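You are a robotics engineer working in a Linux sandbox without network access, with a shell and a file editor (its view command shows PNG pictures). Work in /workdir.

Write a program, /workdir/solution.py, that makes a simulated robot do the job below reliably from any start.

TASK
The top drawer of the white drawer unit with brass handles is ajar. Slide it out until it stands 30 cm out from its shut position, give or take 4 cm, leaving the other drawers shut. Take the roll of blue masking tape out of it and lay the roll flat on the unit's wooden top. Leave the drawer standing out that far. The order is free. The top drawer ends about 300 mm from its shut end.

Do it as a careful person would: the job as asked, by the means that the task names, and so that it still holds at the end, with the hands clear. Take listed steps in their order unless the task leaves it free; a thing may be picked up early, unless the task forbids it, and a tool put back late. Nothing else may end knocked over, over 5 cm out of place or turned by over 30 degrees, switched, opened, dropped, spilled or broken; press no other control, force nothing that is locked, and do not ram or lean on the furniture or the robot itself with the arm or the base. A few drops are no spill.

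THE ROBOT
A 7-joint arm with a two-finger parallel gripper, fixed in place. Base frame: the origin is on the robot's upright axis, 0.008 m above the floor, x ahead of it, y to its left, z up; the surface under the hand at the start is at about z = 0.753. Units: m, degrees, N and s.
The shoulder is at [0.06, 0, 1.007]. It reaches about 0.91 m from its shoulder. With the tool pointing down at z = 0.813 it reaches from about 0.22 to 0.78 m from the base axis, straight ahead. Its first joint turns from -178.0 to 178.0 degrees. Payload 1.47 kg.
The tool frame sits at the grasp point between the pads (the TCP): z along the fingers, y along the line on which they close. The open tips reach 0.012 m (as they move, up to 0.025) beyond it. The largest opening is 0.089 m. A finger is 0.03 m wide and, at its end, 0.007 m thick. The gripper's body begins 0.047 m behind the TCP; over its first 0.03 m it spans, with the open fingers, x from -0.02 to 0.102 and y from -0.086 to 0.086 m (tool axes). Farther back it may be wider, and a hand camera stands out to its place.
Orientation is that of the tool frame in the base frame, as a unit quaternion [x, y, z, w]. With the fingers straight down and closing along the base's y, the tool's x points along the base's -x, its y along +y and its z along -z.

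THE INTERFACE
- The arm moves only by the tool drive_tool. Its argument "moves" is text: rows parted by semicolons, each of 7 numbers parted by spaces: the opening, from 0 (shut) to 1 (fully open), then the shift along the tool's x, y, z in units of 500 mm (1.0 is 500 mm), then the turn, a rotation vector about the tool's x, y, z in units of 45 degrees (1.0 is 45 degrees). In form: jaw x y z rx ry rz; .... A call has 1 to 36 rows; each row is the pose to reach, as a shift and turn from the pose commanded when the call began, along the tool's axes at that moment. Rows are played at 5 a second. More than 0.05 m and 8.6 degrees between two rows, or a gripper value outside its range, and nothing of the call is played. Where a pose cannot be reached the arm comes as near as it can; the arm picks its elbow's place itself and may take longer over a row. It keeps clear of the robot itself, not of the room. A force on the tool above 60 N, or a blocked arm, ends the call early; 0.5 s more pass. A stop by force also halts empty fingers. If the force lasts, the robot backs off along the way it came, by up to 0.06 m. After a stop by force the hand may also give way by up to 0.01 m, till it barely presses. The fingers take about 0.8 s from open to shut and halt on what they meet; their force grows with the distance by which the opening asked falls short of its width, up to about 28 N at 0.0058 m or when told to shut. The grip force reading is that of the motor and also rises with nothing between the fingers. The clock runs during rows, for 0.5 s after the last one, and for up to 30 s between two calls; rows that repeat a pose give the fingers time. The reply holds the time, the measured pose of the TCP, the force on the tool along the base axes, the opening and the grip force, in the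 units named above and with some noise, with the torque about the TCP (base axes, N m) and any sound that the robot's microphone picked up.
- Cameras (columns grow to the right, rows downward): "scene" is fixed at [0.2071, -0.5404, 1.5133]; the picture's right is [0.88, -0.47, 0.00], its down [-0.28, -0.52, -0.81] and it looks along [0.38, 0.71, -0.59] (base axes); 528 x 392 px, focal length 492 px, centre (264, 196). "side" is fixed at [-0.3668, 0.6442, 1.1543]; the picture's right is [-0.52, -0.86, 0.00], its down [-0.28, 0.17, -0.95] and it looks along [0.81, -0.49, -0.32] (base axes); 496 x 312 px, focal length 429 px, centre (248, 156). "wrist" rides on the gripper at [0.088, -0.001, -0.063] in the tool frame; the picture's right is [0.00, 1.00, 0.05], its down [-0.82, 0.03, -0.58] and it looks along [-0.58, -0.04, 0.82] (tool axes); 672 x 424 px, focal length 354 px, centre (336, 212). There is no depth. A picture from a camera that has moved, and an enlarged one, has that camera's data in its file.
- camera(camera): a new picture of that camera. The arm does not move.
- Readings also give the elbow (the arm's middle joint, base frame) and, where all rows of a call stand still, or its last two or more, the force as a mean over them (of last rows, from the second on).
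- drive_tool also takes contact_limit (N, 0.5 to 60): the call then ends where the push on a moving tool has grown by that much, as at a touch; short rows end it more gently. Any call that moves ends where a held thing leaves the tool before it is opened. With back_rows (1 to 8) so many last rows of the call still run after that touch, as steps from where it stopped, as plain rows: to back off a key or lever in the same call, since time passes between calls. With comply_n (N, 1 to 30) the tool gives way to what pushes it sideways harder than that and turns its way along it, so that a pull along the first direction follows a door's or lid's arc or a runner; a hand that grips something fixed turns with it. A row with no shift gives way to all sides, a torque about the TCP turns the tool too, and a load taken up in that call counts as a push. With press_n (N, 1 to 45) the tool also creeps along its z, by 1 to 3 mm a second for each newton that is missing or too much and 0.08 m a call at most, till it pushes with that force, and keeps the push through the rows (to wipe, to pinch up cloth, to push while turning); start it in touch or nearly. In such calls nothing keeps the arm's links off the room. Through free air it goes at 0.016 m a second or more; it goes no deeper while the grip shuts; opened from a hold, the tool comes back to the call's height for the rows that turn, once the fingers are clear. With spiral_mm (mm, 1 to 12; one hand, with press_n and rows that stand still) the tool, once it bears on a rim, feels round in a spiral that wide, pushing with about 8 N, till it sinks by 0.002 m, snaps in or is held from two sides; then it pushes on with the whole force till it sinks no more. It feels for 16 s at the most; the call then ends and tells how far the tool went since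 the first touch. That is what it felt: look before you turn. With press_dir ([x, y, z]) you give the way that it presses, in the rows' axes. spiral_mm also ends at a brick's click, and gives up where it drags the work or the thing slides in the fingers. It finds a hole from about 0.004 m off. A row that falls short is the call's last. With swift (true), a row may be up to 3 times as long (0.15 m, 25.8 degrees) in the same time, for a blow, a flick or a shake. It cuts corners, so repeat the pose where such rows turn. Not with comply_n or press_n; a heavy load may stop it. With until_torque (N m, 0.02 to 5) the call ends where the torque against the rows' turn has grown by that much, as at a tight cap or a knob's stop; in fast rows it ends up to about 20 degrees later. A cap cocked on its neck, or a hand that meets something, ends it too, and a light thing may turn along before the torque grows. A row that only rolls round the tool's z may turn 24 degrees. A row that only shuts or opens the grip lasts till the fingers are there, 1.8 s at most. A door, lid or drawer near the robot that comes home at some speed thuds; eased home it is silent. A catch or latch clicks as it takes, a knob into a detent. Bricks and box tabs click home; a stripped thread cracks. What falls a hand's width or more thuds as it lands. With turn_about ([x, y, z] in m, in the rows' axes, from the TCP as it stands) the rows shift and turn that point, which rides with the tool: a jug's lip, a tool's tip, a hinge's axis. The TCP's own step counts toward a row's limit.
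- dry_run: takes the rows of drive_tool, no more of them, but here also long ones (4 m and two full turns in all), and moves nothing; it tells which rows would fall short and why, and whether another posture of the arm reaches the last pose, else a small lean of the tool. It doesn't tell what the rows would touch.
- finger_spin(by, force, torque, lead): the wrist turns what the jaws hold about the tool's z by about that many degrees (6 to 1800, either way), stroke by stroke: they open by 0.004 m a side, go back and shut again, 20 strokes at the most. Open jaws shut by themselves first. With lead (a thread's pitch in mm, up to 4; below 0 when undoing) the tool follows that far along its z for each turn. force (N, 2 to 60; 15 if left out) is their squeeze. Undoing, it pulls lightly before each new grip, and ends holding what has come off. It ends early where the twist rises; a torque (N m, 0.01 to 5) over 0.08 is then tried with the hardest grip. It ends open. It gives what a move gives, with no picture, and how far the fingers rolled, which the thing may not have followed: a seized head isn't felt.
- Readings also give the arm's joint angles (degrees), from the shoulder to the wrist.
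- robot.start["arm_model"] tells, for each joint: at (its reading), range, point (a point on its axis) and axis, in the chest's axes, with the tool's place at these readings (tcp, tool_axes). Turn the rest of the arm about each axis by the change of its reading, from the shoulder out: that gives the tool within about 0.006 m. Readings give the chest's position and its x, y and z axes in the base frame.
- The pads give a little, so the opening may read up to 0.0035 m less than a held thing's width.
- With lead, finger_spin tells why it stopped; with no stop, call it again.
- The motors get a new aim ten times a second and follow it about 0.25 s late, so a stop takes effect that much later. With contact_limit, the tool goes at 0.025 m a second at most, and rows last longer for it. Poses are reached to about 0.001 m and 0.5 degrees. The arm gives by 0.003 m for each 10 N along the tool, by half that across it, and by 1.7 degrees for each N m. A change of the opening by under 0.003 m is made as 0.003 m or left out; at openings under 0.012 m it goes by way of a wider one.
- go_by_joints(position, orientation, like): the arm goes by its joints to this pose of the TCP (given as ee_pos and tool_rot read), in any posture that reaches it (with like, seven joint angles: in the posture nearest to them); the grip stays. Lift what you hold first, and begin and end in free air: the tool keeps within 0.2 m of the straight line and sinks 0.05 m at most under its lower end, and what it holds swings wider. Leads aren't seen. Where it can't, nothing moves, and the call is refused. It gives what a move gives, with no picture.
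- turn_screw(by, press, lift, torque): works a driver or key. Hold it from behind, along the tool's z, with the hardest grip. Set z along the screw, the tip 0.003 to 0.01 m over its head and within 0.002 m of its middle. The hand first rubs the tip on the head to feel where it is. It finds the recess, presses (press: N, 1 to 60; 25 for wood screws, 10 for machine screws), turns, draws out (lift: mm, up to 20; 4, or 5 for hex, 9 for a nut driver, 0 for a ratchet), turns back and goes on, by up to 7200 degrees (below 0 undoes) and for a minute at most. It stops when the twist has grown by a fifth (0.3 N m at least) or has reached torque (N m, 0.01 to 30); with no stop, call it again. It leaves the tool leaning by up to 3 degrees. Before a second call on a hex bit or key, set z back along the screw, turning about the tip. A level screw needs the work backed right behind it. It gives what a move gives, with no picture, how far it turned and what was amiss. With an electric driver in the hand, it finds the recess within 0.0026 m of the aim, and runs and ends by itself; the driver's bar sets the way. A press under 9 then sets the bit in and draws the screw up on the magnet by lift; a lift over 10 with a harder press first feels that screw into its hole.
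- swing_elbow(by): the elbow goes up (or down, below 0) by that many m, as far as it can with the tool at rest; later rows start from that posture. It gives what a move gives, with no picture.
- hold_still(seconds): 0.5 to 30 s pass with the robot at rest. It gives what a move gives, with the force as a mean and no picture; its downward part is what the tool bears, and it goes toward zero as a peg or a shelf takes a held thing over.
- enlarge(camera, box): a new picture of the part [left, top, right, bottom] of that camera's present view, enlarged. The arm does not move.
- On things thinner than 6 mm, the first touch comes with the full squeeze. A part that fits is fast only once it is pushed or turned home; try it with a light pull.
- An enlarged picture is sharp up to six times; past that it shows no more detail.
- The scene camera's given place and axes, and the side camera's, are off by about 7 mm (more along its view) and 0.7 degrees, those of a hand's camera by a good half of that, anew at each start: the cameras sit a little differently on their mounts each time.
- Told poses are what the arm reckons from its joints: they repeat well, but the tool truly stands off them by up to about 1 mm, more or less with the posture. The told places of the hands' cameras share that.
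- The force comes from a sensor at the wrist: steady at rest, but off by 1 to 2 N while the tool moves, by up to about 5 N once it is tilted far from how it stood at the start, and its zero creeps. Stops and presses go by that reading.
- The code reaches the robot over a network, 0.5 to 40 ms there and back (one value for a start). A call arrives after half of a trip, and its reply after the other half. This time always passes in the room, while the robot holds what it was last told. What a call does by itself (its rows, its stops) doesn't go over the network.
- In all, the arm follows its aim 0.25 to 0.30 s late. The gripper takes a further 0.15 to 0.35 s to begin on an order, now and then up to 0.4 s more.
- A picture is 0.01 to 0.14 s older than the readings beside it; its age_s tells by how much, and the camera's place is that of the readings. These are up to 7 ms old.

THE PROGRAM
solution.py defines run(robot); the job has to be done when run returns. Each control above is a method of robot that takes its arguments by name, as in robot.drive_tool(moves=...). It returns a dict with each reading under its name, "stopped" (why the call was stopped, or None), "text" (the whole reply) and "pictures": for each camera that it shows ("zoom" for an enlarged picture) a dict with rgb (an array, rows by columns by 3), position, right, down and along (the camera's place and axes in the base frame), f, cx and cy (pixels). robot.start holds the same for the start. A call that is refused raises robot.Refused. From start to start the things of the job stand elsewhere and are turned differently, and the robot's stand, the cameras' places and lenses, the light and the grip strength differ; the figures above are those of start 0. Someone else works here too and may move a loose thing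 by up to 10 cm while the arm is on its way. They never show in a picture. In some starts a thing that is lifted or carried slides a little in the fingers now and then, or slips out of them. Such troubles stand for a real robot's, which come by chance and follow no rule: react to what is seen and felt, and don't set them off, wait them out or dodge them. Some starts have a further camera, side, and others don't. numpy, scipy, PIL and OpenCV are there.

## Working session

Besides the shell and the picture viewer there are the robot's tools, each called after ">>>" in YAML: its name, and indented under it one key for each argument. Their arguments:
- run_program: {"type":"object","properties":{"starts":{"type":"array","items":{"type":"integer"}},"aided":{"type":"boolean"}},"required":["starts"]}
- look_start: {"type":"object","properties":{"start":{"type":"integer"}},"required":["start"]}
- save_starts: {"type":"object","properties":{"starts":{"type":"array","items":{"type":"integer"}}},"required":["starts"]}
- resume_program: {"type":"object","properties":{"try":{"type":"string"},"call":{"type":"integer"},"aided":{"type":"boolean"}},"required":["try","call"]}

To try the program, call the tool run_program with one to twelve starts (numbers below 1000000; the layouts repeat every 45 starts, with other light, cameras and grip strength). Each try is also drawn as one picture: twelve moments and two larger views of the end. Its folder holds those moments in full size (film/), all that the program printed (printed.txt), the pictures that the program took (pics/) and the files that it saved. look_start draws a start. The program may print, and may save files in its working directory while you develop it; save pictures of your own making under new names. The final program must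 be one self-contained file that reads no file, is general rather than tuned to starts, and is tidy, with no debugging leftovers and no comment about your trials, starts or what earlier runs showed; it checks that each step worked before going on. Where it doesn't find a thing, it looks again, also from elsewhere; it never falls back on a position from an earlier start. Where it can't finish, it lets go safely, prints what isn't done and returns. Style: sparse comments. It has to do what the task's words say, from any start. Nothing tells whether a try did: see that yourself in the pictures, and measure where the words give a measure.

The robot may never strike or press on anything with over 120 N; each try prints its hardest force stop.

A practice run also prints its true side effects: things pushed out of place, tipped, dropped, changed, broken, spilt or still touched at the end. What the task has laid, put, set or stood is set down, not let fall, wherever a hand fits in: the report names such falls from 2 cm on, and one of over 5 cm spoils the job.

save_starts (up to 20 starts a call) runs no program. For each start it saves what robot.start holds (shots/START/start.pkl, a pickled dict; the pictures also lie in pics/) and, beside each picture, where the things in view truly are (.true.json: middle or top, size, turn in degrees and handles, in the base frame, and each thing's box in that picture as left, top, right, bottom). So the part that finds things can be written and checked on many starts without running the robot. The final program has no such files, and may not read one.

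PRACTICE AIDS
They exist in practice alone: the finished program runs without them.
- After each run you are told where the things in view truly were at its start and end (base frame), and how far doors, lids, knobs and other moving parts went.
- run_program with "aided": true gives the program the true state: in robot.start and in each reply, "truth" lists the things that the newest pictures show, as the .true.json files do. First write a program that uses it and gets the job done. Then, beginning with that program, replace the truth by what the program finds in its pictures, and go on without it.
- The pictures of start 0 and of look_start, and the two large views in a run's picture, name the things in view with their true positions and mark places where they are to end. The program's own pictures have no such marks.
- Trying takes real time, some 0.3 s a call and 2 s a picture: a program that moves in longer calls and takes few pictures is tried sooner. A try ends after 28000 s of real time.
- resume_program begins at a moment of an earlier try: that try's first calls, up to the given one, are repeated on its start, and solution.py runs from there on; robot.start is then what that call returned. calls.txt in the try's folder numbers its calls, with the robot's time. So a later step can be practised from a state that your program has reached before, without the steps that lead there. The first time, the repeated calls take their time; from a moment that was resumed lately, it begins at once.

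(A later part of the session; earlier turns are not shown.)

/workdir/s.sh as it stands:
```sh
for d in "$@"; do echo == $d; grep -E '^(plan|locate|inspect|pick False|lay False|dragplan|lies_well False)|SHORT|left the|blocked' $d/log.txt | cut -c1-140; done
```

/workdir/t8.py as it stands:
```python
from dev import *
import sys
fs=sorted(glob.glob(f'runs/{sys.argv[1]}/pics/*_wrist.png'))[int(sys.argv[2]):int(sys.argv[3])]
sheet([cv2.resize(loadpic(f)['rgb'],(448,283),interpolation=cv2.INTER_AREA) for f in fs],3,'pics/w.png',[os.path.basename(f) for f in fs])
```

>>> run_program:
  starts: [45,59,48,99,64,65,66,71,51,90]

```text
start 45: the program ran to its end; ended at 193 s after 96 calls; force stops 0; side effects: none; picture: runs/030_start45/film.png
truly, at the start (base frame, m): top drawer middle [0.67, 0.253, 0.677], slid to 0.06 (shut 0.0, open 0.475); top of the drawer unit top [0.802, 0.239, 0.771], turned -96.0 degrees; kitchen scale tare button middle [0.599, 0.16, 0.79], slid to -0.0 (shut 0.0, open 0.002); weighing cup middle [0.646, 0.386, 0.796], turned -96.0 degrees; kitchen scale middle [0.694, 0.196, 0.779], turned -102.0 degrees
truly, at the end (base frame, m): top drawer middle [0.432, 0.276, 0.677], slid to 0.2988 (shut 0.0, open 0.475); masking tape middle [0.88, 0.064, 0.784], turned 59.0 degrees; top of the drawer unit top [0.802, 0.239, 0.771], turned -96.0 degrees; kitchen scale tare button middle [0.599, 0.16, 0.79], slid to -0.0 (shut 0.0, open 0.002); clothes peg's jaw middle [0.378, 0.174, 0.675], turned to -0.0 degrees (shut 0.0, open 14.0); clothes peg's jaw middle [0.407, 0.171, 0.675], turned to -0.0 degrees (shut 0.0, open 14.0); clothes peg middle [0.378, 0.181, 0.668], turned -91.0 degrees; pencil middle [0.465,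 0.393, 0.669], turned -22.0 degrees; clothes peg's jaw middle [0.438, 0.168, 0.675], turned to -0.0 degrees (shut 0.0, open 14.0); clothes peg middle [0.408, 0.178, 0.668], turned -100.0 degrees; weighing cup middle [0.646, 0.386, 0.796], turned -96.0 degrees; clothes peg middle [0.438, 0.175, 0.668], turned -88.0 degrees; ruler middle [0.561, 0.338, 0.666], turned 27.0 degrees; kitchen scale middle [0.694, 0.196, 0.779], turned -102.0 degrees
truly, parts that move: top drawer slides from 0 (shut) to 475 (open) mm: 60 at the start, 58.5 to 339.1 on the way, 298.8 at the end; kitchen scale tare button slides from 0 (shut) to 2 (open) mm: -0 at the start, -0 to -0 on the way, -0 at the end; dial turns from 0 (shut) to 355 (open) degrees: 0 at the start, 0 to 0 on the way, 0 at the end; curing box lid turns from 0 (shut) to 105 (open) degrees: -0 at the start, -0 to -0 on the way, -0 at the end; turntable platter turns from 0 (shut) to 360 (open) degrees: 0 at the start, 0 to 0 on the way, 0 at the end; clothes peg's jaw turns from 0 (shut) to 14 (open) degrees: -0 at the start, -0 to -0 on the way, -0 at the end; clothes peg's jaw turns from 0 (shut) to 14 (open) degrees: -0 at the start, -0 to -0 on the way, -0 at the end; clothes peg's jaw turns from 0 (shut) to 14 (open) degrees: -0 at the start, -0 to -0 on the way, -0 at the end
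Done: the roll lies on the top and the drawer stands 30 cm out.

start 59: the program ran to its end; ended at 137 s after 79 calls; force stops 0; side effects: none; picture: runs/030_start59/film.png
truly, at the start (base frame, m): top drawer middle [0.69, 0.288, 0.681], slid to 0.06 (shut 0.0, open 0.475); top of the drawer unit top [0.823, 0.296, 0.774], turned -86.0 degrees; kitchen scale tare button middle [0.646, 0.077, 0.793], slid to -0.0 (shut 0.0, open 0.002); clothes peg's jaw middle [0.568, 0.2, 0.678], turned to -0.0 degrees (shut 0.0, open 14.0); clothes peg middle [0.567, 0.206, 0.671], turned -81.0 degrees; clothes peg's jaw middle [0.597, 0.202, 0.678], turned to -0.0 degrees (shut 0.0, open 14.0); clothes peg middle [0.597, 0.208, 0.671], turned -90.0 degrees; kitchen scale middle [0.724, 0.143, 0.783], turned -82.0 degrees; turntable switch middle [0.607, -0.134, 0.775], turned to -7.0 degrees (shut -7.0, open 7.0); weighing cup middle [0.648, 0.37, 0.799], turned -46.0 degrees
truly, at the end (base frame, m): top drawer middle [0.45, 0.272, 0.681], slid to 0.301 (shut 0.0, open 0.475); masking tape middle [0.813, 0.307, 0.787], turned 107.0 degrees; top of the drawer unit top [0.823, 0.296, 0.774], turned -86.0 degrees; clothes peg's jaw middle [0.388, 0.189, 0.678], turned to -0.0 degrees (shut 0.0, open 14.0); clothes peg's jaw middle [0.356, 0.187, 0.678], turned to -0.0 degrees (shut 0.0, open 14.0); ruler middle [0.42, 0.371, 0.67], turned -10.0 degrees; clothes peg's jaw middle [0.327, 0.185, 0.678], turned to -0.0 degrees (shut 0.0, open 14.0); clothes peg middle [0.386, 0.195, 0.671], turned -78.0 degrees; clothes peg middle [0.356, 0.193, 0.671], turned -90.0 degrees; weighing cup middle [0.648, 0.37, 0.799], turned -46.0 degrees; clothes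 peg middle [0.326, 0.191, 0.671], turned -81.0 degrees; pencil middle [0.38, 0.444, 0.672], turned 4.0 degrees; kitchen scale middle [0.724, 0.143, 0.783], turned -82.0 degrees; model grit tub lid middle [0.759, 0.418, 0.829], turned -82.0 degrees; model grit tub middle [0.763, 0.419, 0.802], turned -82.0 degrees
truly, parts that move: top drawer slides from 0 (shut) to 475 (open) mm: 60 at the start, 59.7 to 301 on the way, 301 at the end; kitchen scale tare button slides from 0 (shut) to 2 (open) mm: -0 at the start, -0 to -0 on the way, -0 at the end; clothes peg's jaw turns from 0 (shut) to 14 (open) degrees: -0 at the start, -0 to -0 on the way, -0 at the end; clothes peg's jaw turns from 0 (shut) to 14 (open) degrees: -0 at the start, -0 to -0 on the way, -0 at the end; turntable switch turns from -7 (shut) to 7 (open) degrees: -7 at the start, -7 to -7 on the way, -7 at the end; clothes peg's jaw turns from 0 (shut) to 14 (open) degrees: -0 at the start, -0 to -0 on the way, -0 at the end; dial turns from 0 (shut) to 355 (open) degrees: 0 at the start, 0 to 0 on the way, 0 at the end; curing box lid turns from 0 (shut) to 105 (open) degrees: -0 at the start, -0 to -0 on the way, -0 at the end
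Done: the roll lies on the top and the drawer stands 30 cm out.

start 48: the program ran to its end; ended at 322 s after 152 calls; force stops 0; side effects: none; picture: runs/030_start48/film.png
truly, at the start (base frame, m): top drawer middle [0.617, 0.349, 0.692], slid to 0.06 (shut 0.0, open 0.475); top of the drawer unit top [0.749, 0.359, 0.785], turned -86.0 degrees; kitchen scale tare button middle [0.569, 0.208, 0.804], slid to -0.0 (shut 0.0, open 0.002); weighing cup middle [0.568, 0.443, 0.811], turned -67.0 degrees; kitchen scale middle [0.636, 0.284, 0.794], turned -74.0 degrees; model grit tub lid middle [0.676, 0.476, 0.84], turned -39.0 degrees; model grit tub middle [0.678, 0.478, 0.813], turned -39.0 degrees; teaspoon middle [0.797, 0.336, 0.793], turned -60.0 degrees
truly, at the end (base frame, m): top drawer middle [0.376, 0.33, 0.692], slid to 0.3012 (shut 0.0, open 0.475); masking tape middle [0.84, 0.204, 0.797], turned -23.0 degrees; top of the drawer unit top [0.749, 0.359, 0.785], turned -86.0 degrees; clothes peg's jaw middle [0.337, 0.22, 0.69], turned to -0.0 degrees (shut 0.0, open 14.0); weighing cup middle [0.568, 0.443, 0.811], turned -67.0 degrees; clothes peg's jaw middle [0.366, 0.222, 0.69], turned to -0.0 degrees (shut 0.0, open 14.0); clothes peg middle [0.336, 0.226, 0.683], turned -81.0 degrees; clothes peg middle [0.366, 0.229, 0.683], turned -90.0 degrees; clothes peg's jaw middle [0.394, 0.218, 0.69], turned to -0.0 degrees (shut 0.0, open 14.0); ruler middle [0.421, 0.439, 0.681], turned 3.0 degrees; kitchen scale tare button middle [0.569, 0.208, 0.804], slid to -0.0 (shut 0.0, open 0.002); pencil middle [0.416, 0.487, 0.684], turned 4.0 degrees; kitchen scale middle [0.636, 0.284, 0.794], turned -74.0 degrees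; model grit tub lid middle [0.676, 0.476, 0.84], turned -39.0 degrees; model grit tub middle [0.678, 0.478, 0.813], turned -39.0 degrees
truly, parts that move: top drawer slides from 0 (shut) to 475 (open) mm: 60 at the start, 60 to 314.5 on the way, 301.2 at the end; kitchen scale tare button slides from 0 (shut) to 2 (open) mm: -0 at the start, -0 to -0 on the way, -0 at the end; dial turns from 0 (shut) to 355 (open) degrees: 0 at the start, 0 to 0 on the way, 0 at the end; curing box lid turns from 0 (shut) to 105 (open) degrees: -0 at the start, -0 to -0 on the way, -0 at the end; turntable platter turns from 0 (shut) to 360 (open) degrees: 0 at the start, 0 to 0 on the way, 0 at the end; clothes peg's jaw turns from 0 (shut) to 14 (open) degrees: -0 at the start, -0 to -0 on the way, -0 at the end; clothes peg's jaw turns from 0 (shut) to 14 (open) degrees: -0 at the start, -0 to -0 on the way, -0 at the end; clothes peg's jaw turns from 0 (shut) to 14 (open) degrees: -0 at the start, -0 to -0 on the way, -0 at the end
Done: the roll lies on the top and the drawer stands 30 cm out.

start 99: the program ran to its end; ended at 191 s after 93 calls; force stops 0; side effects: none; picture: runs/030_start99/film.png
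truly, at the start (base frame, m): top drawer middle [0.671, 0.245, 0.684], slid to 0.06 (shut 0.0, open 0.475); top of the drawer unit top [0.803, 0.236, 0.777], turned -94.0 degrees
truly, at the end (base frame, m): top drawer middle [0.428, 0.261, 0.684], slid to 0.3028 (shut 0.0, open 0.475); masking tape middle [0.769, 0.078, 0.79], turned 26.0 degrees; top of the drawer unit top [0.803, 0.236, 0.777], turned -94.0 degrees; clothes peg's jaw middle [0.429, 0.154, 0.682], turned to -0.0 degrees (shut 0.0, open 14.0); kitchen scale tare button middle [0.588, 0.105, 0.796], slid to -0.0 (shut 0.0, open 0.002); kitchen scale middle [0.632, 0.197, 0.786], turned -58.0 degrees; pencil middle [0.47, 0.378, 0.675], turned -14.0 degrees; clothes peg middle [0.428, 0.161, 0.675], turned -89.0 degrees; clothes peg's jaw middle [0.457, 0.152, 0.682], turned to -0.0 degrees (shut 0.0, open 14.0); weighing cup middle [0.642, 0.377, 0.802], turned -94.0 degrees; clothes peg middle [0.458, 0.159, 0.675], turned -98.0 degrees; clothes peg's jaw middle [0.489, 0.15, 0.682], turned to -0.0 degrees (shut 0.0, open 14.0); clothes peg middle [0.488, 0.157, 0.675], turned -86.0 degrees; ruler middle [0.562, 0.317, 0.673], turned 25.0 degrees
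truly, parts that move: top drawer slides from 0 (shut) to 475 (open) mm: 60 at the start, 60 to 345.6 on the way, 302.8 at the end; kitchen scale tare button slides from 0 (shut) to 2 (open) mm: -0 at the start, -0 to -0 on the way, -0 at the end; dial turns from 0 (shut) to 355 (open) degrees: 0 at the start, 0 to 0 on the way, 0 at the end; curing box lid turns from 0 (shut) to 105 (open) degrees: -0 at the start, -0 to -0 on the way, -0 at the end; turntable platter turns from 0 (shut) to 360 (open) degrees: 0 at the start, 0 to 0 on the way, 0 at the end; clothes peg's jaw turns from 0 (shut) to 14 (open) degrees: -0 at the start, -0 to -0 on the way, -0 at the end; clothes peg's jaw turns from 0 (shut) to 14 (open) degrees: -0 at the start, -0 to -0 on the way, -0 at the end; clothes peg's jaw turns from 0 (shut) to 14 (open) degrees: -0 at the start, -0 to -0 on the way, -0 at the end
Done: the roll lies on the top and the drawer stands 30 cm out.

start 64: the program ran to its end; ended at 200 s after 101 calls; force stops 0; side effects: none; picture: runs/030_start64/film.png
truly, at the start (base frame, m): top drawer middle [0.677, -0.328, 0.691], slid to 0.06 (shut 0.0, open 0.475); top of the drawer unit top [0.765, -0.427, 0.785], turned -138.0 degrees; kitchen scale tare button middle [0.53, -0.41, 0.804], slid to -0.0 (shut 0.0, open 0.002); turntable switch middle [0.294, -0.522, 0.786], turned to -7.0 degrees (shut -7.0, open 7.0); turntable platter middle [0.365, -0.603, 0.802], turned to 0.0 degrees (shut 0.0, open 360.0); display turntable middle [0.363, -0.6, 0.782], turned -138.0 degrees; kitchen scale middle [0.632, -0.405, 0.794], turned -120.0 degrees
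truly, at the end (base frame, m): top drawer middle [0.517, -0.148, 0.691], slid to 0.3007 (shut 0.0, open 0.475); masking tape middle [0.646, -0.234, 0.798], turned 171.0 degrees; top of the drawer unit top [0.765, -0.427, 0.785], turned -138.0 degrees; clothes peg's jaw middle [0.432, -0.213, 0.689], turned to -0.0 degrees (shut 0.0, open 14.0); clothes peg's jaw middle [0.451, -0.235, 0.689], turned to -0.0 degrees (shut 0.0, open 14.0); clothes peg middle [0.436, -0.209, 0.682], turned -133.0 degrees; weighing cup middle [0.749, -0.214, 0.81], turned -138.0 degrees; clothes peg's jaw middle [0.472, -0.259, 0.689], turned to -0.0 degrees (shut 0.0, open 14.0); clothes peg middle [0.476, -0.254, 0.682], turned -130.0 degrees; pencil middle [0.678, -0.1, 0.683], turned -43.0 degrees; ruler middle [0.671, -0.173, 0.68], turned -41.0 degrees; kitchen scale tare button middle [0.53, -0.41, 0.804], slid to -0.0 (shut 0.0, open 0.002); kitchen scale middle [0.632, -0.405, 0.794], turned -120.0 degrees
truly, parts that move: top drawer slides from 0 (shut) to 475 (open) mm: 60 at the start, 59.7 to 368.7 on the way, 300.7 at the end; kitchen scale tare button slides from 0 (shut) to 2 (open) mm: -0 at the start, -0 to -0 on the way, -0 at the end; turntable switch turns from -7 (shut) to 7 (open) degrees: -7 at the start, -7 to -7 on the way, -7 at the end; turntable platter turns from 0 (shut) to 360 (open) degrees: 0 at the start, 0 to 0 on the way, 0 at the end; dial turns from 0 (shut) to 355 (open) degrees: 0 at the start, 0 to 0 on the way, 0 at the end; curing box lid turns from 0 (shut) to 105 (open) degrees: -0 at the start, -0 to -0 on the way, -0 at the end; clothes peg's jaw turns from 0 (shut) to 14 (open) degrees: -0 at the start, -0 to -0 on the way, -0 at the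 end; clothes peg's jaw turns from 0 (shut) to 14 (open) degrees: -0 at the start, -0 to -0 on the way, -0 at the end
Done: the roll lies on the top and the drawer stands 30 cm out.

start 65: the program ran to its end; ended at 147 s after 70 calls; force stops 0; side effects: none; picture: runs/030_start65/film.png
truly, at the start (base frame, m): top drawer middle [0.664, 0.213, 0.682], slid to 0.06 (shut 0.0, open 0.475); top of the drawer unit top [0.797, 0.208, 0.776], turned -92.0 degrees; kitchen scale tare button middle [0.522, 0.109, 0.795], slid to -0.0 (shut 0.0, open 0.002); kitchen scale middle [0.623, 0.097, 0.785], turned -129.0 degrees; turntable switch middle [0.539, -0.197, 0.777], turned to -7.0 degrees (shut -7.0, open 7.0); turntable platter middle [0.646, -0.201, 0.793], turned to 0.0 degrees (shut 0.0, open 360.0); display turntable middle [0.642, -0.201, 0.773], turned -92.0 degrees; weighing cup middle [0.668, 0.365, 0.801], turned -130.0 degrees
truly, at the end (base frame, m): top drawer middle [0.425, 0.222, 0.682], slid to 0.2987 (shut 0.0, open 0.475); masking tape middle [0.776, 0.211, 0.789], turned -173.0 degrees; top of the drawer unit top [0.797, 0.208, 0.776], turned -92.0 degrees; kitchen scale tare button middle [0.522, 0.109, 0.795], slid to -0.0 (shut 0.0, open 0.002); clothes peg's jaw middle [0.354, 0.119, 0.68], turned to -0.0 degrees (shut 0.0, open 14.0); clothes peg's jaw middle [0.383, 0.118, 0.68], turned to -0.0 degrees (shut 0.0, open 14.0); clothes peg's jaw middle [0.414, 0.116, 0.68], turned to -0.0 degrees (shut 0.0, open 14.0); clothes peg middle [0.354, 0.125, 0.673], turned -87.0 degrees; clothes peg middle [0.384, 0.124, 0.673], turned -96.0 degrees; ruler middle [0.486, 0.298, 0.672], turned -12.0 degrees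; pencil middle [0.433, 0.372, 0.674], turned -2.0 degrees; clothes peg middle [0.414, 0.123, 0.673], turned -84.0 degrees; kitchen scale middle [0.623, 0.097, 0.785], turned -129.0 degrees; weighing cup middle [0.668, 0.365, 0.801], turned -130.0 degrees
truly, parts that move: top drawer slides from 0 (shut) to 475 (open) mm: 60 at the start, 59.6 to 300.5 on the way, 298.7 at the end; kitchen scale tare button slides from 0 (shut) to 2 (open) mm: -0 at the start, -0 to -0 on the way, -0 at the end; turntable switch turns from -7 (shut) to 7 (open) degrees: -7 at the start, -7 to -7 on the way, -7 at the end; turntable platter turns from 0 (shut) to 360 (open) degrees: 0 at the start, 0 to 0 on the way, 0 at the end; dial turns from 0 (shut) to 355 (open) degrees: 0 at the start, 0 to 0 on the way, 0 at the end; curing box lid turns from 0 (shut) to 105 (open) degrees: -0 at the start, -0 to -0 on the way, -0 at the end; second drawer slides from 0 (shut) to 475 (open) mm: 0 at the start, 0 to 0 on the way, 0 at the end; third drawer slides from 0 (shut) to 475 (open) mm: 0 at the start, 0 to 0 on the way, 0 at the end
Done: the roll lies on the top and the drawer stands 30 cm out.

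start 66: the program ran to its end; ended at 258 s after 121 calls; force stops 0; side effects: none; picture: runs/030_start66/film.png
truly, at the start (base frame, m): top drawer middle [0.684, 0.28, 0.694], slid to 0.06 (shut 0.0, open 0.475); top of the drawer unit top [0.816, 0.288, 0.788], turned -86.0 degrees; kitchen scale tare button middle [0.605, 0.159, 0.807], slid to -0.0 (shut 0.0, open 0.002); kitchen scale middle [0.688, 0.22, 0.797], turned -86.0 degrees; turntable switch middle [0.6, -0.141, 0.789], turned to -7.0 degrees (shut -7.0, open 7.0)
truly, at the end (base frame, m): top drawer middle [0.444, 0.265, 0.694], slid to 0.2999 (shut 0.0, open 0.475); masking tape middle [0.842, 0.376, 0.801], turned 117.0 degrees; top of the drawer unit top [0.816, 0.288, 0.788], turned -86.0 degrees; kitchen scale tare button middle [0.605, 0.159, 0.807], slid to -0.0 (shut 0.0, open 0.002); weighing cup middle [0.598, 0.427, 0.813], turned -41.0 degrees; clothes peg's jaw middle [0.393, 0.155, 0.692], turned to -0.0 degrees (shut 0.0, open 14.0); clothes peg's jaw middle [0.364, 0.153, 0.692], turned to -0.0 degrees (shut 0.0, open 14.0); clothes peg's jaw middle [0.425, 0.157, 0.692], turned to -0.0 degrees (shut 0.0, open 14.0); ruler middle [0.48, 0.321, 0.684], turned 19.0 degrees; clothes peg middle [0.393, 0.162, 0.685], turned -90.0 degrees; clothes peg middle [0.363, 0.16, 0.685], turned -81.0 degrees; clothes peg middle [0.423, 0.163, 0.685], turned -78.0 degrees; pencil middle [0.417, 0.414, 0.686], turned 4.0 degrees; kitchen scale middle [0.688, 0.22, 0.797], turned -86.0 degrees; model grit tub lid middle [0.749, 0.464, 0.842], turned -102.0 degrees
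truly, parts that move: top drawer slides from 0 (shut) to 475 (open) mm: 60 at the start, 59.8 to 347.7 on the way, 299.9 at the end; kitchen scale tare button slides from 0 (shut) to 2 (open) mm: -0 at the start, -0 to -0 on the way, -0 at the end; turntable switch turns from -7 (shut) to 7 (open) degrees: -7 at the start, -7 to -7 on the way, -7 at the end; dial turns from 0 (shut) to 355 (open) degrees: 0 at the start, 0 to 0 on the way, 0 at the end; curing box lid turns from 0 (shut) to 105 (open) degrees: -0 at the start, -0 to -0 on the way, -0 at the end; turntable platter turns from 0 (shut) to 360 (open) degrees: 0 at the start, 0 to 0 on the way, 0 at the end; second drawer slides from 0 (shut) to 475 (open) mm: 0 at the start, 0 to 0 on the way, 0 at the end; third drawer slides from 0 (shut) to 475 (open) mm: 0 at the start, 0 to 0 on the way, 0 at the end
Done: the roll lies on the top and the drawer stands 30 cm out.

start 71: the program ran to its end; ended at 304 s after 133 calls; force stops 0; side effects: none; picture: runs/030_start71/film.png
truly, at the start (base frame, m): top drawer middle [0.645, -0.289, 0.689], slid to 0.06 (shut 0.0, open 0.475); top of the drawer unit top [0.743, -0.379, 0.783], turned -132.0 degrees; weighing cup middle [0.754, -0.15, 0.808], turned -79.0 degrees; kitchen scale middle [0.591, -0.315, 0.792], turned -102.0 degrees; kitchen scale tare button middle [0.495, -0.352, 0.802], slid to -0.0 (shut 0.0, open 0.002)
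truly, at the end (base frame, m): top drawer middle [0.467, -0.127, 0.689], slid to 0.3004 (shut 0.0, open 0.475); masking tape middle [0.778, -0.409, 0.796], turned -41.0 degrees; top of the drawer unit top [0.743, -0.379, 0.783], turned -132.0 degrees; clothes peg's jaw middle [0.404, -0.213, 0.687], turned to -0.0 degrees (shut 0.0, open 14.0); kitchen scale tare button middle [0.495, -0.352, 0.802], slid to -0.0 (shut 0.0, open 0.002); clothes peg middle [0.408, -0.208, 0.68], turned -127.0 degrees; clothes peg's jaw middle [0.425, -0.233, 0.687], turned to -0.0 degrees (shut 0.0, open 14.0); kitchen scale middle [0.591, -0.315, 0.792], turned -102.0 degrees; clothes peg middle [0.43, -0.229, 0.68], turned -136.0 degrees; clothes peg's jaw middle [0.449, -0.254, 0.687], turned to -0.0 degrees (shut 0.0, open 14.0); pencil middle [0.614, -0.059, 0.681], turned -47.0 degrees; clothes peg middle [0.452, -0.249, 0.68], turned -124.0 degrees; weighing cup middle [0.754, -0.15, 0.808], turned -79.0 degrees; ruler middle [0.652, -0.148, 0.679], turned -42.0 degrees
truly, parts that move: top drawer slides from 0 (shut) to 475 (open) mm: 60 at the start, 59.8 to 316.2 on the way, 300.4 at the end; kitchen scale tare button slides from 0 (shut) to 2 (open) mm: -0 at the start, -0 to -0 on the way, -0 at the end; dial turns from 0 (shut) to 355 (open) degrees: 0 at the start, 0 to 0 on the way, 0 at the end; curing box lid turns from 0 (shut) to 105 (open) degrees: -0 at the start, -0 to -0 on the way, -0 at the end; turntable platter turns from 0 (shut) to 360 (open) degrees: 0 at the start, 0 to 0 on the way, 0 at the end; third drawer slides from 0 (shut) to 475 (open) mm: 0 at the start, 0 to 0 on the way, 0 at the end; clothes peg's jaw turns from 0 (shut) to 14 (open)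 degrees: -0 at the start, -0 to -0 on the way, -0 at the end; clothes peg's jaw turns from 0 (shut) to 14 (open) degrees: -0 at the start, -0 to -0 on the way, -0 at the end
Done: the roll lies on the top and the drawer stands 30 cm out.

start 51: the program ran to its end; ended at 91 s after 53 calls; force stops 0; side effects: none; picture: runs/030_start51/film.png
truly, at the start (base frame, m): top drawer middle [0.654, 0.243, 0.681], slid to 0.06 (shut 0.0, open 0.475); masking tape middle [0.537, 0.246, 0.682], turned -15.0 degrees; top of the drawer unit top [0.787, 0.234, 0.774], turned -94.0 degrees; kitchen scale tare button middle [0.544, 0.147, 0.793], slid to -0.0 (shut 0.0, open 0.002); kitchen scale middle [0.645, 0.132, 0.783], turned -131.0 degrees; weighing cup middle [0.623, 0.333, 0.799], turned -77.0 degrees; turntable switch middle [0.514, -0.162, 0.775], turned to -7.0 degrees (shut -7.0, open 7.0); model grit tub lid middle [0.738, 0.311, 0.829], turned -118.0 degrees
truly, at the end (base frame, m): top drawer middle [0.414, 0.261, 0.681], slid to 0.3008 (shut 0.0, open 0.475); masking tape middle [0.564, 0.428, 0.788], turned 61.0 degrees; top of the drawer unit top [0.787, 0.234, 0.774], turned -94.0 degrees; kitchen scale tare button middle [0.544, 0.147, 0.793], slid to -0.0 (shut 0.0, open 0.002); weighing cup middle [0.623, 0.333, 0.799], turned -77.0 degrees; clothes peg's jaw middle [0.434, 0.153, 0.679], turned to -0.0 degrees (shut 0.0, open 14.0); clothes peg middle [0.435, 0.159, 0.672], turned -98.0 degrees; clothes peg's jaw middle [0.466, 0.151, 0.679], turned to -0.0 degrees (shut 0.0, open 14.0); clothes peg middle [0.465, 0.157, 0.672], turned -86.0 degrees; pencil middle [0.509, 0.391, 0.673], turned -23.0 degrees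; ruler middle [0.56, 0.322, 0.67], turned -13.0 degrees; kitchen scale middle [0.645, 0.132, 0.783], turned -131.0 degrees; model grit tub lid middle [0.738, 0.311, 0.829], turned -118.0 degrees; model grit tub middle [0.741, 0.31, 0.802], turned -118.0 degrees
truly, parts that move: top drawer slides from 0 (shut) to 475 (open) mm: 60 at the start, 59.8 to 300.8 on the way, 300.8 at the end; kitchen scale tare button slides from 0 (shut) to 2 (open) mm: -0 at the start, -0 to -0 on the way, -0 at the end; turntable switch turns from -7 (shut) to 7 (open) degrees: -7 at the start, -7 to -7 on the way, -7 at the end; dial turns from 0 (shut) to 355 (open) degrees: 0 at the start, 0 to 0 on the way, 0 at the end; curing box lid turns from 0 (shut) to 105 (open) degrees: -0 at the start, -0 to -0 on the way, -0 at the end; turntable platter turns from 0 (shut) to 360 (open) degrees: 0 at the start, 0 to 0 on the way, 0 at the end; clothes peg's jaw turns from 0 (shut) to 14 (open) degrees: -0 at the start, -0 to -0 on the way, -0 at the end; clothes peg's jaw turns from 0 (shut) to 14 (open) degrees: -0 at the start, -0 to -0 on the way, -0 at the end
Done: the roll lies on the top and the drawer stands 30 cm out.

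start 90: the program ran to its end; ended at 209 s after 105 calls; force stops 0; side effects: none; picture: runs/030_start90/film.png
truly, at the start (base frame, m): top drawer middle [0.67, 0.253, 0.677], slid to 0.06 (shut 0.0, open 0.475); top of the drawer unit top [0.802, 0.239, 0.771], turned -96.0 degrees; turntable switch middle [0.52, -0.15, 0.772], turned to -7.0 degrees (shut -7.0, open 7.0); turntable platter middle [0.627, -0.16, 0.787], turned to 0.0 degrees (shut 0.0, open 360.0); display turntable middle [0.623, -0.16, 0.767], turned -96.0 degrees; kitchen scale tare button middle [0.599, 0.16, 0.79], slid to -0.0 (shut 0.0, open 0.002); left turret hatch middle [0.645, -0.372, 0.821], turned to -0.0 degrees (shut 0.0, open 110.0); right turret hatch middle [0.628, -0.399, 0.821], turned to -0.0 degrees (shut 0.0, open 110.0); tank turret middle [0.64, -0.387, 0.81], turned to -0.0 degrees (shut 0.0, open 90.0); model tank middle [0.64, -0.388, 0.774], turned -34.0 degrees; UV key middle [0.813, -0.199, 0.792], slid to -0.0 (shut 0.0, open 0.002); printed resin barrier middle [0.771, -0.275, 0.763], turned -66.0 degrees; kitchen scale middle [0.694, 0.196, 0.779], turned -102.0 degrees; tank barrel middle [0.704, -0.43, 0.809], turned to -0.0 degrees (shut 0.0, open 20.0)
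truly, at the end (base frame, m): top drawer middle [0.43, 0.276, 0.677], slid to 0.3009 (shut 0.0, open 0.475); top of the drawer unit top [0.802, 0.239, 0.771], turned -96.0 degrees; kitchen scale tare button middle [0.599, 0.16, 0.79], slid to -0.0 (shut 0.0, open 0.002); clothes peg's jaw middle [0.376, 0.174, 0.675], turned to -0.0 degrees (shut 0.0, open 14.0); clothes peg's jaw middle [0.405, 0.172, 0.675], turned to -0.0 degrees (shut 0.0, open 14.0); pencil middle [0.463, 0.393, 0.669], turned -22.0 degrees; clothes peg middle [0.376, 0.181, 0.668], turned -91.0 degrees; clothes peg's jaw middle [0.436, 0.169, 0.675], turned to -0.0 degrees (shut 0.0, open 14.0); clothes peg middle [0.406, 0.178, 0.668], turned -100.0 degrees; weighing cup middle [0.646, 0.386, 0.796], turned -96.0 degrees; clothes peg middle [0.436, 0.175, 0.668], turned -88.0 degrees; ruler middle [0.559, 0.338, 0.666], turned 27.0 degrees; kitchen scale middle [0.694, 0.196, 0.779], turned -102.0 degrees
truly, parts that move: top drawer slides from 0 (shut) to 475 (open) mm: 60 at the start, 59.9 to 339.1 on the way, 300.9 at the end; turntable switch turns from -7 (shut) to 7 (open) degrees: -7 at the start, -7 to -7 on the way, -7 at the end; turntable platter turns from 0 (shut) to 360 (open) degrees: 0 at the start, 0 to 0 on the way, 0 at the end; kitchen scale tare button slides from 0 (shut) to 2 (open) mm: -0 at the start, -0 to -0 on the way, -0 at the end; left turret hatch turns from 0 (shut) to 110 (open) degrees: -0 at the start, -0 to -0 on the way, -0 at the end; right turret hatch turns from 0 (shut) to 110 (open) degrees: -0 at the start, -0 to -0 on the way, -0 at the end; tank turret turns from 0 (shut) to 90 (open) degrees: -0 at the start, -0 to -0 on the way, -0 at the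 end; UV key slides from 0 (shut) to 2 (open) mm: -0 at the start, -0 to -0 on the way, -0 at the end
Done: the roll lies on the top and the drawer stands 30 cm out.
```

```bash
cd /workdir && cat src/*.py > good_030_final.py; sh s.sh runs/030_start{90,59,48,66,71,65,51}; n=$(ls runs/030_start90/pics/*_wrist.png | wc -l); python t8.py 030_start90 $((n-3)) $n
```

```text
== runs/030_start90
locate_roll [ 0.11  -0.081 -0.105  0.055] opening 0.298 
locate_roll [ 0.074 -0.083 -0.105  0.057] opening 0.337 
plan None 0.4s
dragplan (-10, array([ 0.027, -0.083, -0.08 ]), array([-0.073, -0.043, -0.08 ]))
locate_roll [ 0.019 -0.065 -0.105  0.059] opening 0.337 
plan ((0, 45), (15, 45), array([ 0.364, -0.174,  0.   ,  0.059]), 'h 0.065') 0.8s
inspect_top [ 0.366 -0.177  0.004  0.06 ] opening 0.337 
== runs/030_start59
locate_roll [-0.066 -0.028 -0.105  0.058] opening 0.300 
plan ((70, 35), (60, 35), array([0.28 , 0.012, 0.   , 0.058]), 'h 0.055') 1.8s
    65.0 [-0.122 -0.019  0.042] miss 366 [   0    3   32  147   83   21 -120] F [-0.2, -0.1, -0.3] w 0.0  in row 8: the held thing left the 
lay False opening 0.300 
locate_roll [-0.078 -0.023 -0.105  0.058] opening 0.300 
plan ((70, 35), (60, 35), array([0.28 , 0.012, 0.   , 0.058]), 'h 0.055') 1.8s
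pick False opening 0.300 
locate_roll [-0.037 -0.11  -0.105  0.059] opening 0.300 
plan ((60, 35), (60, 35), array([0.28 , 0.012, 0.   , 0.059]), 'h 0.055') 1.6s
inspect_top [0.282 0.011 0.004 0.059] opening 0.300 
== runs/030_start48
locate_roll [ 0.144 -0.013 -0.105  0.055] opening 0.300 
locate_roll [ 0.13  -0.014 -0.105  0.054] opening 0.313 
plan None 0.4s
dragplan (-2, array([ 0.081, -0.014, -0.081]), array([-0.019, -0.014, -0.081]))
locate_roll [ 0.051 -0.015 -0.105  0.053] opening 0.313 
plan None 0.4s
dragplan (-10, array([ 0.009, -0.015, -0.082]), array([-0.071, -0.015, -0.082]))
locate_roll [-0.027 -0.015 -0.105  0.053] opening 0.313 
plan ((10, 35), (-15, 35), array([ 0.37 , -0.162,  0.   ,  0.053]), 'h 0.055') 1.8s
    199.7 [-0.072 -0.057 -0.031] miss 463 [  20   15   20  144 -122   21  141] F [1.7, -1.3, -1.2] w 0.0  in row 5: the held thing left the 
lay False opening 0.313 
locate_roll [-0.046 -0.016 -0.105  0.053] opening 0.313 
plan ((0, 35), (-15, 35), array([ 0.37 , -0.162,  0.   ,  0.053]), 'h 0.055') 1.7s
    226.8 [-0.079 -0.057  0.011] miss 460 [ -9   8  52 148 -96  26 126] F [1.8, -1.3, -1.1] w 0.0  in row 6: the held thing left the tool; t
lay False opening 0.313 
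locate_roll [-0.065 -0.016 -0.105  0.054] opening 0.313 
plan ((10, 35), (-15, 35), array([ 0.37 , -0.162,  0.   ,  0.054]), 'h 0.055') 1.8s
    250.6 [-0.085 -0.057 -0.007] miss 469 [  20    9   20  147 -115   18  135] F [1.7, -1.0, -1.9] w 0.0  in row 6: the held thing left the 
lay False opening 0.313 
locate_roll [-0.077 -0.001 -0.105  0.053] opening 0.313 
plan ((-50, 35), (-15, 35), array([ 0.37 , -0.162,  0.   ,  0.053]), 'h 0.055') 1.8s
inspect_top [ 0.37  -0.161  0.001  0.053] opening 0.313 
== runs/030_start66
locate_roll [ 0.052 -0.062 -0.105  0.057] opening 0.300 
locate_roll [ 0.004 -0.063 -0.105  0.06 ] opening 0.347 
plan None 0.7s
dragplan (-10, array([-0.045, -0.063, -0.079]), array([-0.085, -0.043, -0.079]))
locate_roll [-0.034 -0.041 -0.105  0.06 ] opening 0.347 
plan ((-20, 45), (0, 45), array([0.322, 0.084, 0.   , 0.06 ]), 'h 0.055') 0.7s
pick False opening 0.347 
locate_roll [ 0.02  -0.082 -0.105  0.059] opening 0.347 
plan None 0.5s
dragplan (-10, array([-0.03 , -0.082, -0.079]), array([-0.09 , -0.042, -0.079]))
locate_roll [-0.039 -0.039 -0.105  0.06 ] opening 0.347 
plan ((-30, 45), (0, 45), array([0.322, 0.084, 0.   , 0.06 ]), 'h 0.055') 0.7s
inspect_top [0.322 0.086 0.002 0.06 ] opening 0.347 
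== runs/030_start71
locate_roll [ 0.14  -0.015 -0.105  0.055] opening 0.300 
locate_roll [ 0.125 -0.015 -0.105  0.055] opening 0.314 
plan None 0.4s
dragplan (-2, array([ 0.076, -0.015, -0.081]), array([-0.024, -0.015, -0.081]))
locate_roll [ 0.123 -0.013 -0.105  0.056] opening 0.314 
plan None 0.5s
dragplan (-2, array([ 0.076, -0.013, -0.08 ]), array([-0.024, -0.013, -0.08 ]))
locate_roll [ 0.046 -0.016 -0.105  0.057] opening 0.314 
plan None 0.5s
dragplan (-10, array([-0.   , -0.016, -0.08 ]), array([-0.08 ,  0.004, -0.08 ]))
locate_roll [-0.034  0.005 -0.105  0.057] opening 0.314 
plan ((0, 35), (30, 35), array([0.334, 0.006, 0.   , 0.057]), 'h 0.055') 2.6s
inspect_top [0.336 0.002 0.003 0.057] opening 0.314 
== runs/030_start65
locate_roll [ 0.043 -0.116 -0.105  0.056] opening 0.298 
plan None 0.4s
dragplan (-10, array([-0.003, -0.116, -0.08 ]), array([-0.063, -0.056, -0.08 ]))
locate_roll [-0.016 -0.056 -0.105  0.057] opening 0.298 
plan ((0, 35), (15, 35), array([0.268, 0.006, 0.   , 0.057]), 'h 0.035') 2.2s
inspect_top [0.27  0.003 0.003 0.057] opening 0.298 
== runs/030_start51
locate_roll [-0.2   -0.005 -0.105  0.059] opening 0.300 
plan ((-30, 20), (45, 20), array([0.052, 0.18 , 0.   , 0.059]), 'h 0.035') 0.9s
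inspect_top [0.054 0.178 0.001 0.059] opening 0.300 
```

View /workdir/pics/w.png

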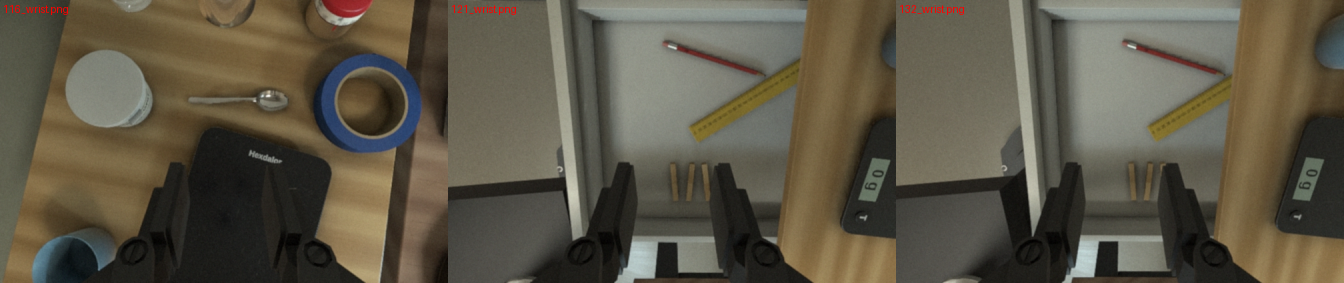

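```bash
cd /workdir && sed -n '/^plan ((10, 35)/,$p' runs/030_start48/log.txt | grep -v "pic\|seen\|find_roll" | cut -c1-160 | head -50; grep -h -B2 "left the" runs/0[23]*/log.txt | grep -v "^pick\|^--" | cut -c1-135
```

```text
plan ((10, 35), (-15, 35), array([ 0.37 , -0.162,  0.   ,  0.053]), 'h 0.055') 1.8s
    190.4 [-0.071 -0.056 -0.003] miss 1 [  19   10   20  145 -113   17  132] F [1.8, -0.8, -1.4] w 0.0452   
    196.6 [-0.027 -0.056 -0.072] miss 1 [  19   27   17  134 -129   23  143] F [1.7, -1.1, -1.2] w 0.0452 4.0  
    198.2 [-0.027 -0.056 -0.072] miss 0 [  19   27   17  134 -129   23  143] F [2.0, -1.3, -1.2] w 0.0209   
    199.7 [-0.072 -0.057 -0.031] miss 463 [  20   15   20  144 -122   21  141] F [1.7, -1.3, -1.2] w 0.0  in row 5: the held thing left the tool; the commande 
lay False opening 0.313 
    203.7 [-0.157  0.02   0.22 ] miss 1 [ 91 -29 -38 139  -5  48 -38] F [0.6, 0.5, 0.0] w 0.0   
    206.7 [-0.045 -0.015  0.119] miss 1 [100  10 -62 122  17  54 -86] F [0.2, 0.0, -0.1] w 0.0   
locate_roll [-0.046 -0.016 -0.105  0.053] opening 0.313 
    210.9 [-0.06 -0.06  0.25] miss 1 [ 87 -22 -44 124 -15  63  -4] F [0.5, -0.3, -0.6] w 0.0   
unwound True [ 44.8 -15.3  -7.  123.9   1.   61.9 -16.9] [0.0452, -0.0231, 1.303]
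plan ((0, 35), (-15, 35), array([ 0.37 , -0.162,  0.   ,  0.053]), 'h 0.055') 1.7s
    218.3 [-0.078 -0.056 -0.004] miss 1 [  -9   13   52  147 -101   30  130] F [2.2, -1.3, -2.0] w 0.0444   
    223.5 [-0.054 -0.056 -0.072] miss 1 [  -3   32   44  140 -117   41  137] F [2.0, -1.4, -1.7] w 0.0444 4.0  
    225.1 [-0.054 -0.056 -0.072] miss 0 [  -3   32   44  140 -117   41  137] F [2.2, -1.4, -1.7] w 0.0204   
    226.8 [-0.079 -0.057  0.011] miss 460 [ -9   8  52 148 -96  26 126] F [1.8, -1.3, -1.1] w 0.0  in row 6: the held thing left the tool; the commande 
lay False opening 0.313 
    230.8 [-0.157  0.02   0.221] miss 1 [ 78 -25 -27 138   5  48 -45] F [0.5, 0.1, -0.4] w 0.0   
    233.8 [-0.063 -0.017  0.119] miss 1 [ 79   2 -38 126   8  52 -79] F [0.1, 0.1, -0.3] w 0.0   
locate_roll [-0.065 -0.016 -0.105  0.054] opening 0.313 
plan ((10, 35), (-15, 35), array([ 0.37 , -0.162,  0.   ,  0.054]), 'h 0.055') 1.8s
    242.3 [-0.085 -0.057 -0.003] miss 1 [  18    8   21  147 -114   18  134] F [2.3, -1.3, -1.3] w 0.0448   
    247.6 [-0.065 -0.058 -0.072] miss 0 [  19   24   20  140 -130   26  147] F [2.0, -1.1, -1.5] w 0.0448 4.0  
    249.1 [-0.065 -0.058 -0.071] miss 0 [  19   24   20  140 -129   26  147] F [2.2, -1.0, -0.2] w 0.0237   
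    250.6 [-0.085 -0.057 -0.007] miss 469 [  20    9   20  147 -115   18  135] F [1.7, -1.0, -1.9] w 0.0  in row 6: the held thing left the tool; the commande 
lay False opening 0.313 
    254.6 [-0.156  0.02   0.22 ] miss 0 [ 93 -30 -40 138  -6  48 -37] F [0.3, 0.3, -0.6] w 0.0   
    257.6 [-0.077 -0.001  0.12 ] miss 1 [102   3 -59 126   9  51 -77] F [0.4, 0.1, -0.4] w 0.0   
locate_roll [-0.077 -0.001 -0.105  0.053] opening 0.313 
    261.8 [-0.061 -0.06   0.25 ] miss 1 [ 86 -22 -42 124 -15  63  -4] F [0.4, -0.3, -0.3] w 0.0   
unwound True [ 44.1 -15.5  -6.4 124.3   1.1  61.5 -17. ] [0.0439, -0.0241, 1.303]
plan ((-50, 35), (-15, 35), array([ 0.37 , -0.162,  0.   ,  0.053]), 'h 0.055') 1.8s
    270.4 [-0.114 -0.02  -0.003] miss 1 [ 33  21  29 129 -53  59 146] F [1.7, -0.8, -1.2] w 0.0456   
    275.4 [-0.113 -0.022 -0.071] miss 0 [ 37  32  24 126 -61  56 155] F [2.0, -0.7, -1.2] w 0.0456 4.0  
    277.0 [-0.113 -0.022 -0.071] miss 0 [ 37  32  24 126 -61  56 155] F [1.7, -0.8, -1.4] w 0.0204   
    286.1 [ 0.352 -0.199  0.089] miss 1 [  2  52  19  69 -49  35  55] F [2.2, -0.8, -2.4] w 0.0204   
    289.9 [ 0.352 -0.199  0.034] miss 9 [  4  56  15  69 -52  30  59] F [2.3, -0.8, -1.9] w 0.0204 3.0 in row 16: the force on the tool changed by as much  
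    291.5 [ 0.352 -0.199  0.034] miss 0 [  4  56  15  69 -52  30  59] F [2.1, -1.0, -1.8] w 0.0396   
    293.8 [ 0.326 -0.194  0.071] miss 1 [  3  48  16  78 -51  31  61] F [2.2, -1.2, -1.5] w 0.0396 15.0  
lay True opening 0.313 
    295.8 [ 0.24  -0.181  0.2  ] miss 1 [-20  22  37 108 -36  16  27] F [1.9, -0.8, -1.6] w 0.0396   
    299.0 [ 0.239 -0.02   0.2  ] miss 1 [  4  30  30  92 -49  29  48] F [2.3, -1.1, -1.5] w 0.0396   
inspect_top [ 0.37  -0.161  0.001  0.053] opening 0.313 
lies_well True opening 0.313 
    303.8 [-0.156  0.02   0.22 ] miss 0 [-73  38 129 138 -20  50 -26] F [0.4, 0.4, -0.2] w 0.0396   
    309.1 [-0.299  0.06   0.021] miss 1 [-68  -2 144 146   2  33 -20] F [0.3, -0.2, -0.7] w 0.0704   
    310.1 [-0.299  0.06   0.021] miss 1 [-68  -2 144 146   2  33 -21] F [0.3, -0.2, -0.7] w 0.0704   
    312.5 [-0.298  0.06  -0.016] miss 1 [-68  -9 146 147  11  26 -27] F [0.1, 0.3, -0.2] w 0.0704 5.0  
    314.2 [-0.298  0.059 -0.016] miss 0 [-68  -9 145 147  11  26 -27] F [0.9, 0.4, 1.7] w 0.0181   
    315.2 [-0.286  0.06  -0.016] miss 1 [-70 -10 145 146  12  27 -30] F [-2.4, 0.1, 0.6] w 0.0181   
    69.6 [-0.181  0.037 -0.071] miss 0 [ 23  28  31 137 -66  37 145] F [0.3, 0.3, 0.0] w 0.0216   
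    71.2 [-0.189  0.042  0.005] miss 305 [ 18  13  40 140 -46  41 130] F [0.4, 0.4, 0.0] w 0.0  in row 5: the held thing left the tool;
    95.0 [-0.177  0.036 -0.072] miss 1 [ 36  26  19 135 -54  36 147] F [1.8, 0.6, 0.4] w 0.022   
    98.3 [-0.158  0.067  0.123] miss 242 [ 30   0  28 130 -25  54 109] F [0.2, 0.1, -0.2] w 0.0  in row 14: the held thing left the too
    67.3 [-0.155 -0.042 -0.072] miss 0 [  9  22  32 146 -76  32 145] F [0.3, 0.4, 0.1] w 0.022   
    69.7 [-0.155 -0.043  0.068] miss 324 [  8 -13  39 153 -19  36  97] F [0.4, 0.0, -0.3] w 0.0  in row 10: the held thing left the too
    182.8 [-0.02   0.016 -0.071] miss 0 [  39   33   -6  124 -104   19  140] F [-1.4, 0.3, 0.6] w 0.0207   
    184.9 [-0.082  0.016  0.005] miss 378 [ 42  13  -3 139 -90  23 127] F [-1.1, 0.3, 0.7] w 0.0  in row 8: the held thing left the too
    209.7 [-0.09  -0.064 -0.062] miss 0 [ 14  23  23 142 -97  38 149] F [-1.0, 0.0, 1.7] w 0.0224   
    211.3 [-0.109 -0.064  0.005] miss 394 [ 13   6  26 150 -80  34 135] F [-1.1, 0.1, 1.5] w 0.0  in row 6: the held thing left the too
    72.8 [-0.105  0.058 -0.072] miss 0 [ 29  28  11 132 -87   9  98] F [-0.5, 0.4, -0.4] w 0.0204   
    75.0 [-0.106  0.057  0.052] miss 306 [ 15   5  30 143 -35  17  52] F [0.1, 0.5, -0.3] w 0.0  in row 9: the held thing left the tool
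    65.1 [-0.213 -0.029 -0.071] miss 0 [   3   37   33  126   10   45 -138] F [-0.2, 0.8, 0.4] w 0.022   
    66.4 [-0.198 -0.029 -0.024] miss 451 [   1   31   35  125   12   52 -137] F [-0.2, 0.1, -0.2] w 0.0  in row 5: the held thing left 
    198.2 [-0.027 -0.056 -0.072] miss 0 [  19   27   17  134 -129   23  143] F [2.0, -1.3, -1.2] w 0.0209   
    199.7 [-0.072 -0.057 -0.031] miss 463 [  20   15   20  144 -122   21  141] F [1.7, -1.3, -1.2] w 0.0  in row 5: the held thing left
    225.1 [-0.054 -0.056 -0.072] miss 0 [  -3   32   44  140 -117   41  137] F [2.2, -1.4, -1.7] w 0.0204   
    226.8 [-0.079 -0.057  0.011] miss 460 [ -9   8  52 148 -96  26 126] F [1.8, -1.3, -1.1] w 0.0  in row 6: the held thing left the to
    249.1 [-0.065 -0.058 -0.071] miss 0 [  19   24   20  140 -129   26  147] F [2.2, -1.0, -0.2] w 0.0237   
    250.6 [-0.085 -0.057 -0.007] miss 469 [  20    9   20  147 -115   18  135] F [1.7, -1.0, -1.9] w 0.0  in row 6: the held thing left
    63.1 [-0.11  -0.019 -0.071] miss 0 [   4   30   26  135  110   14 -158] F [0.1, -0.2, -0.1] w 0.0224   
    65.0 [-0.122 -0.019  0.042] miss 366 [   0    3   32  147   83   21 -120] F [-0.2, -0.1, -0.3] w 0.0  in row 8: the held thing left
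```

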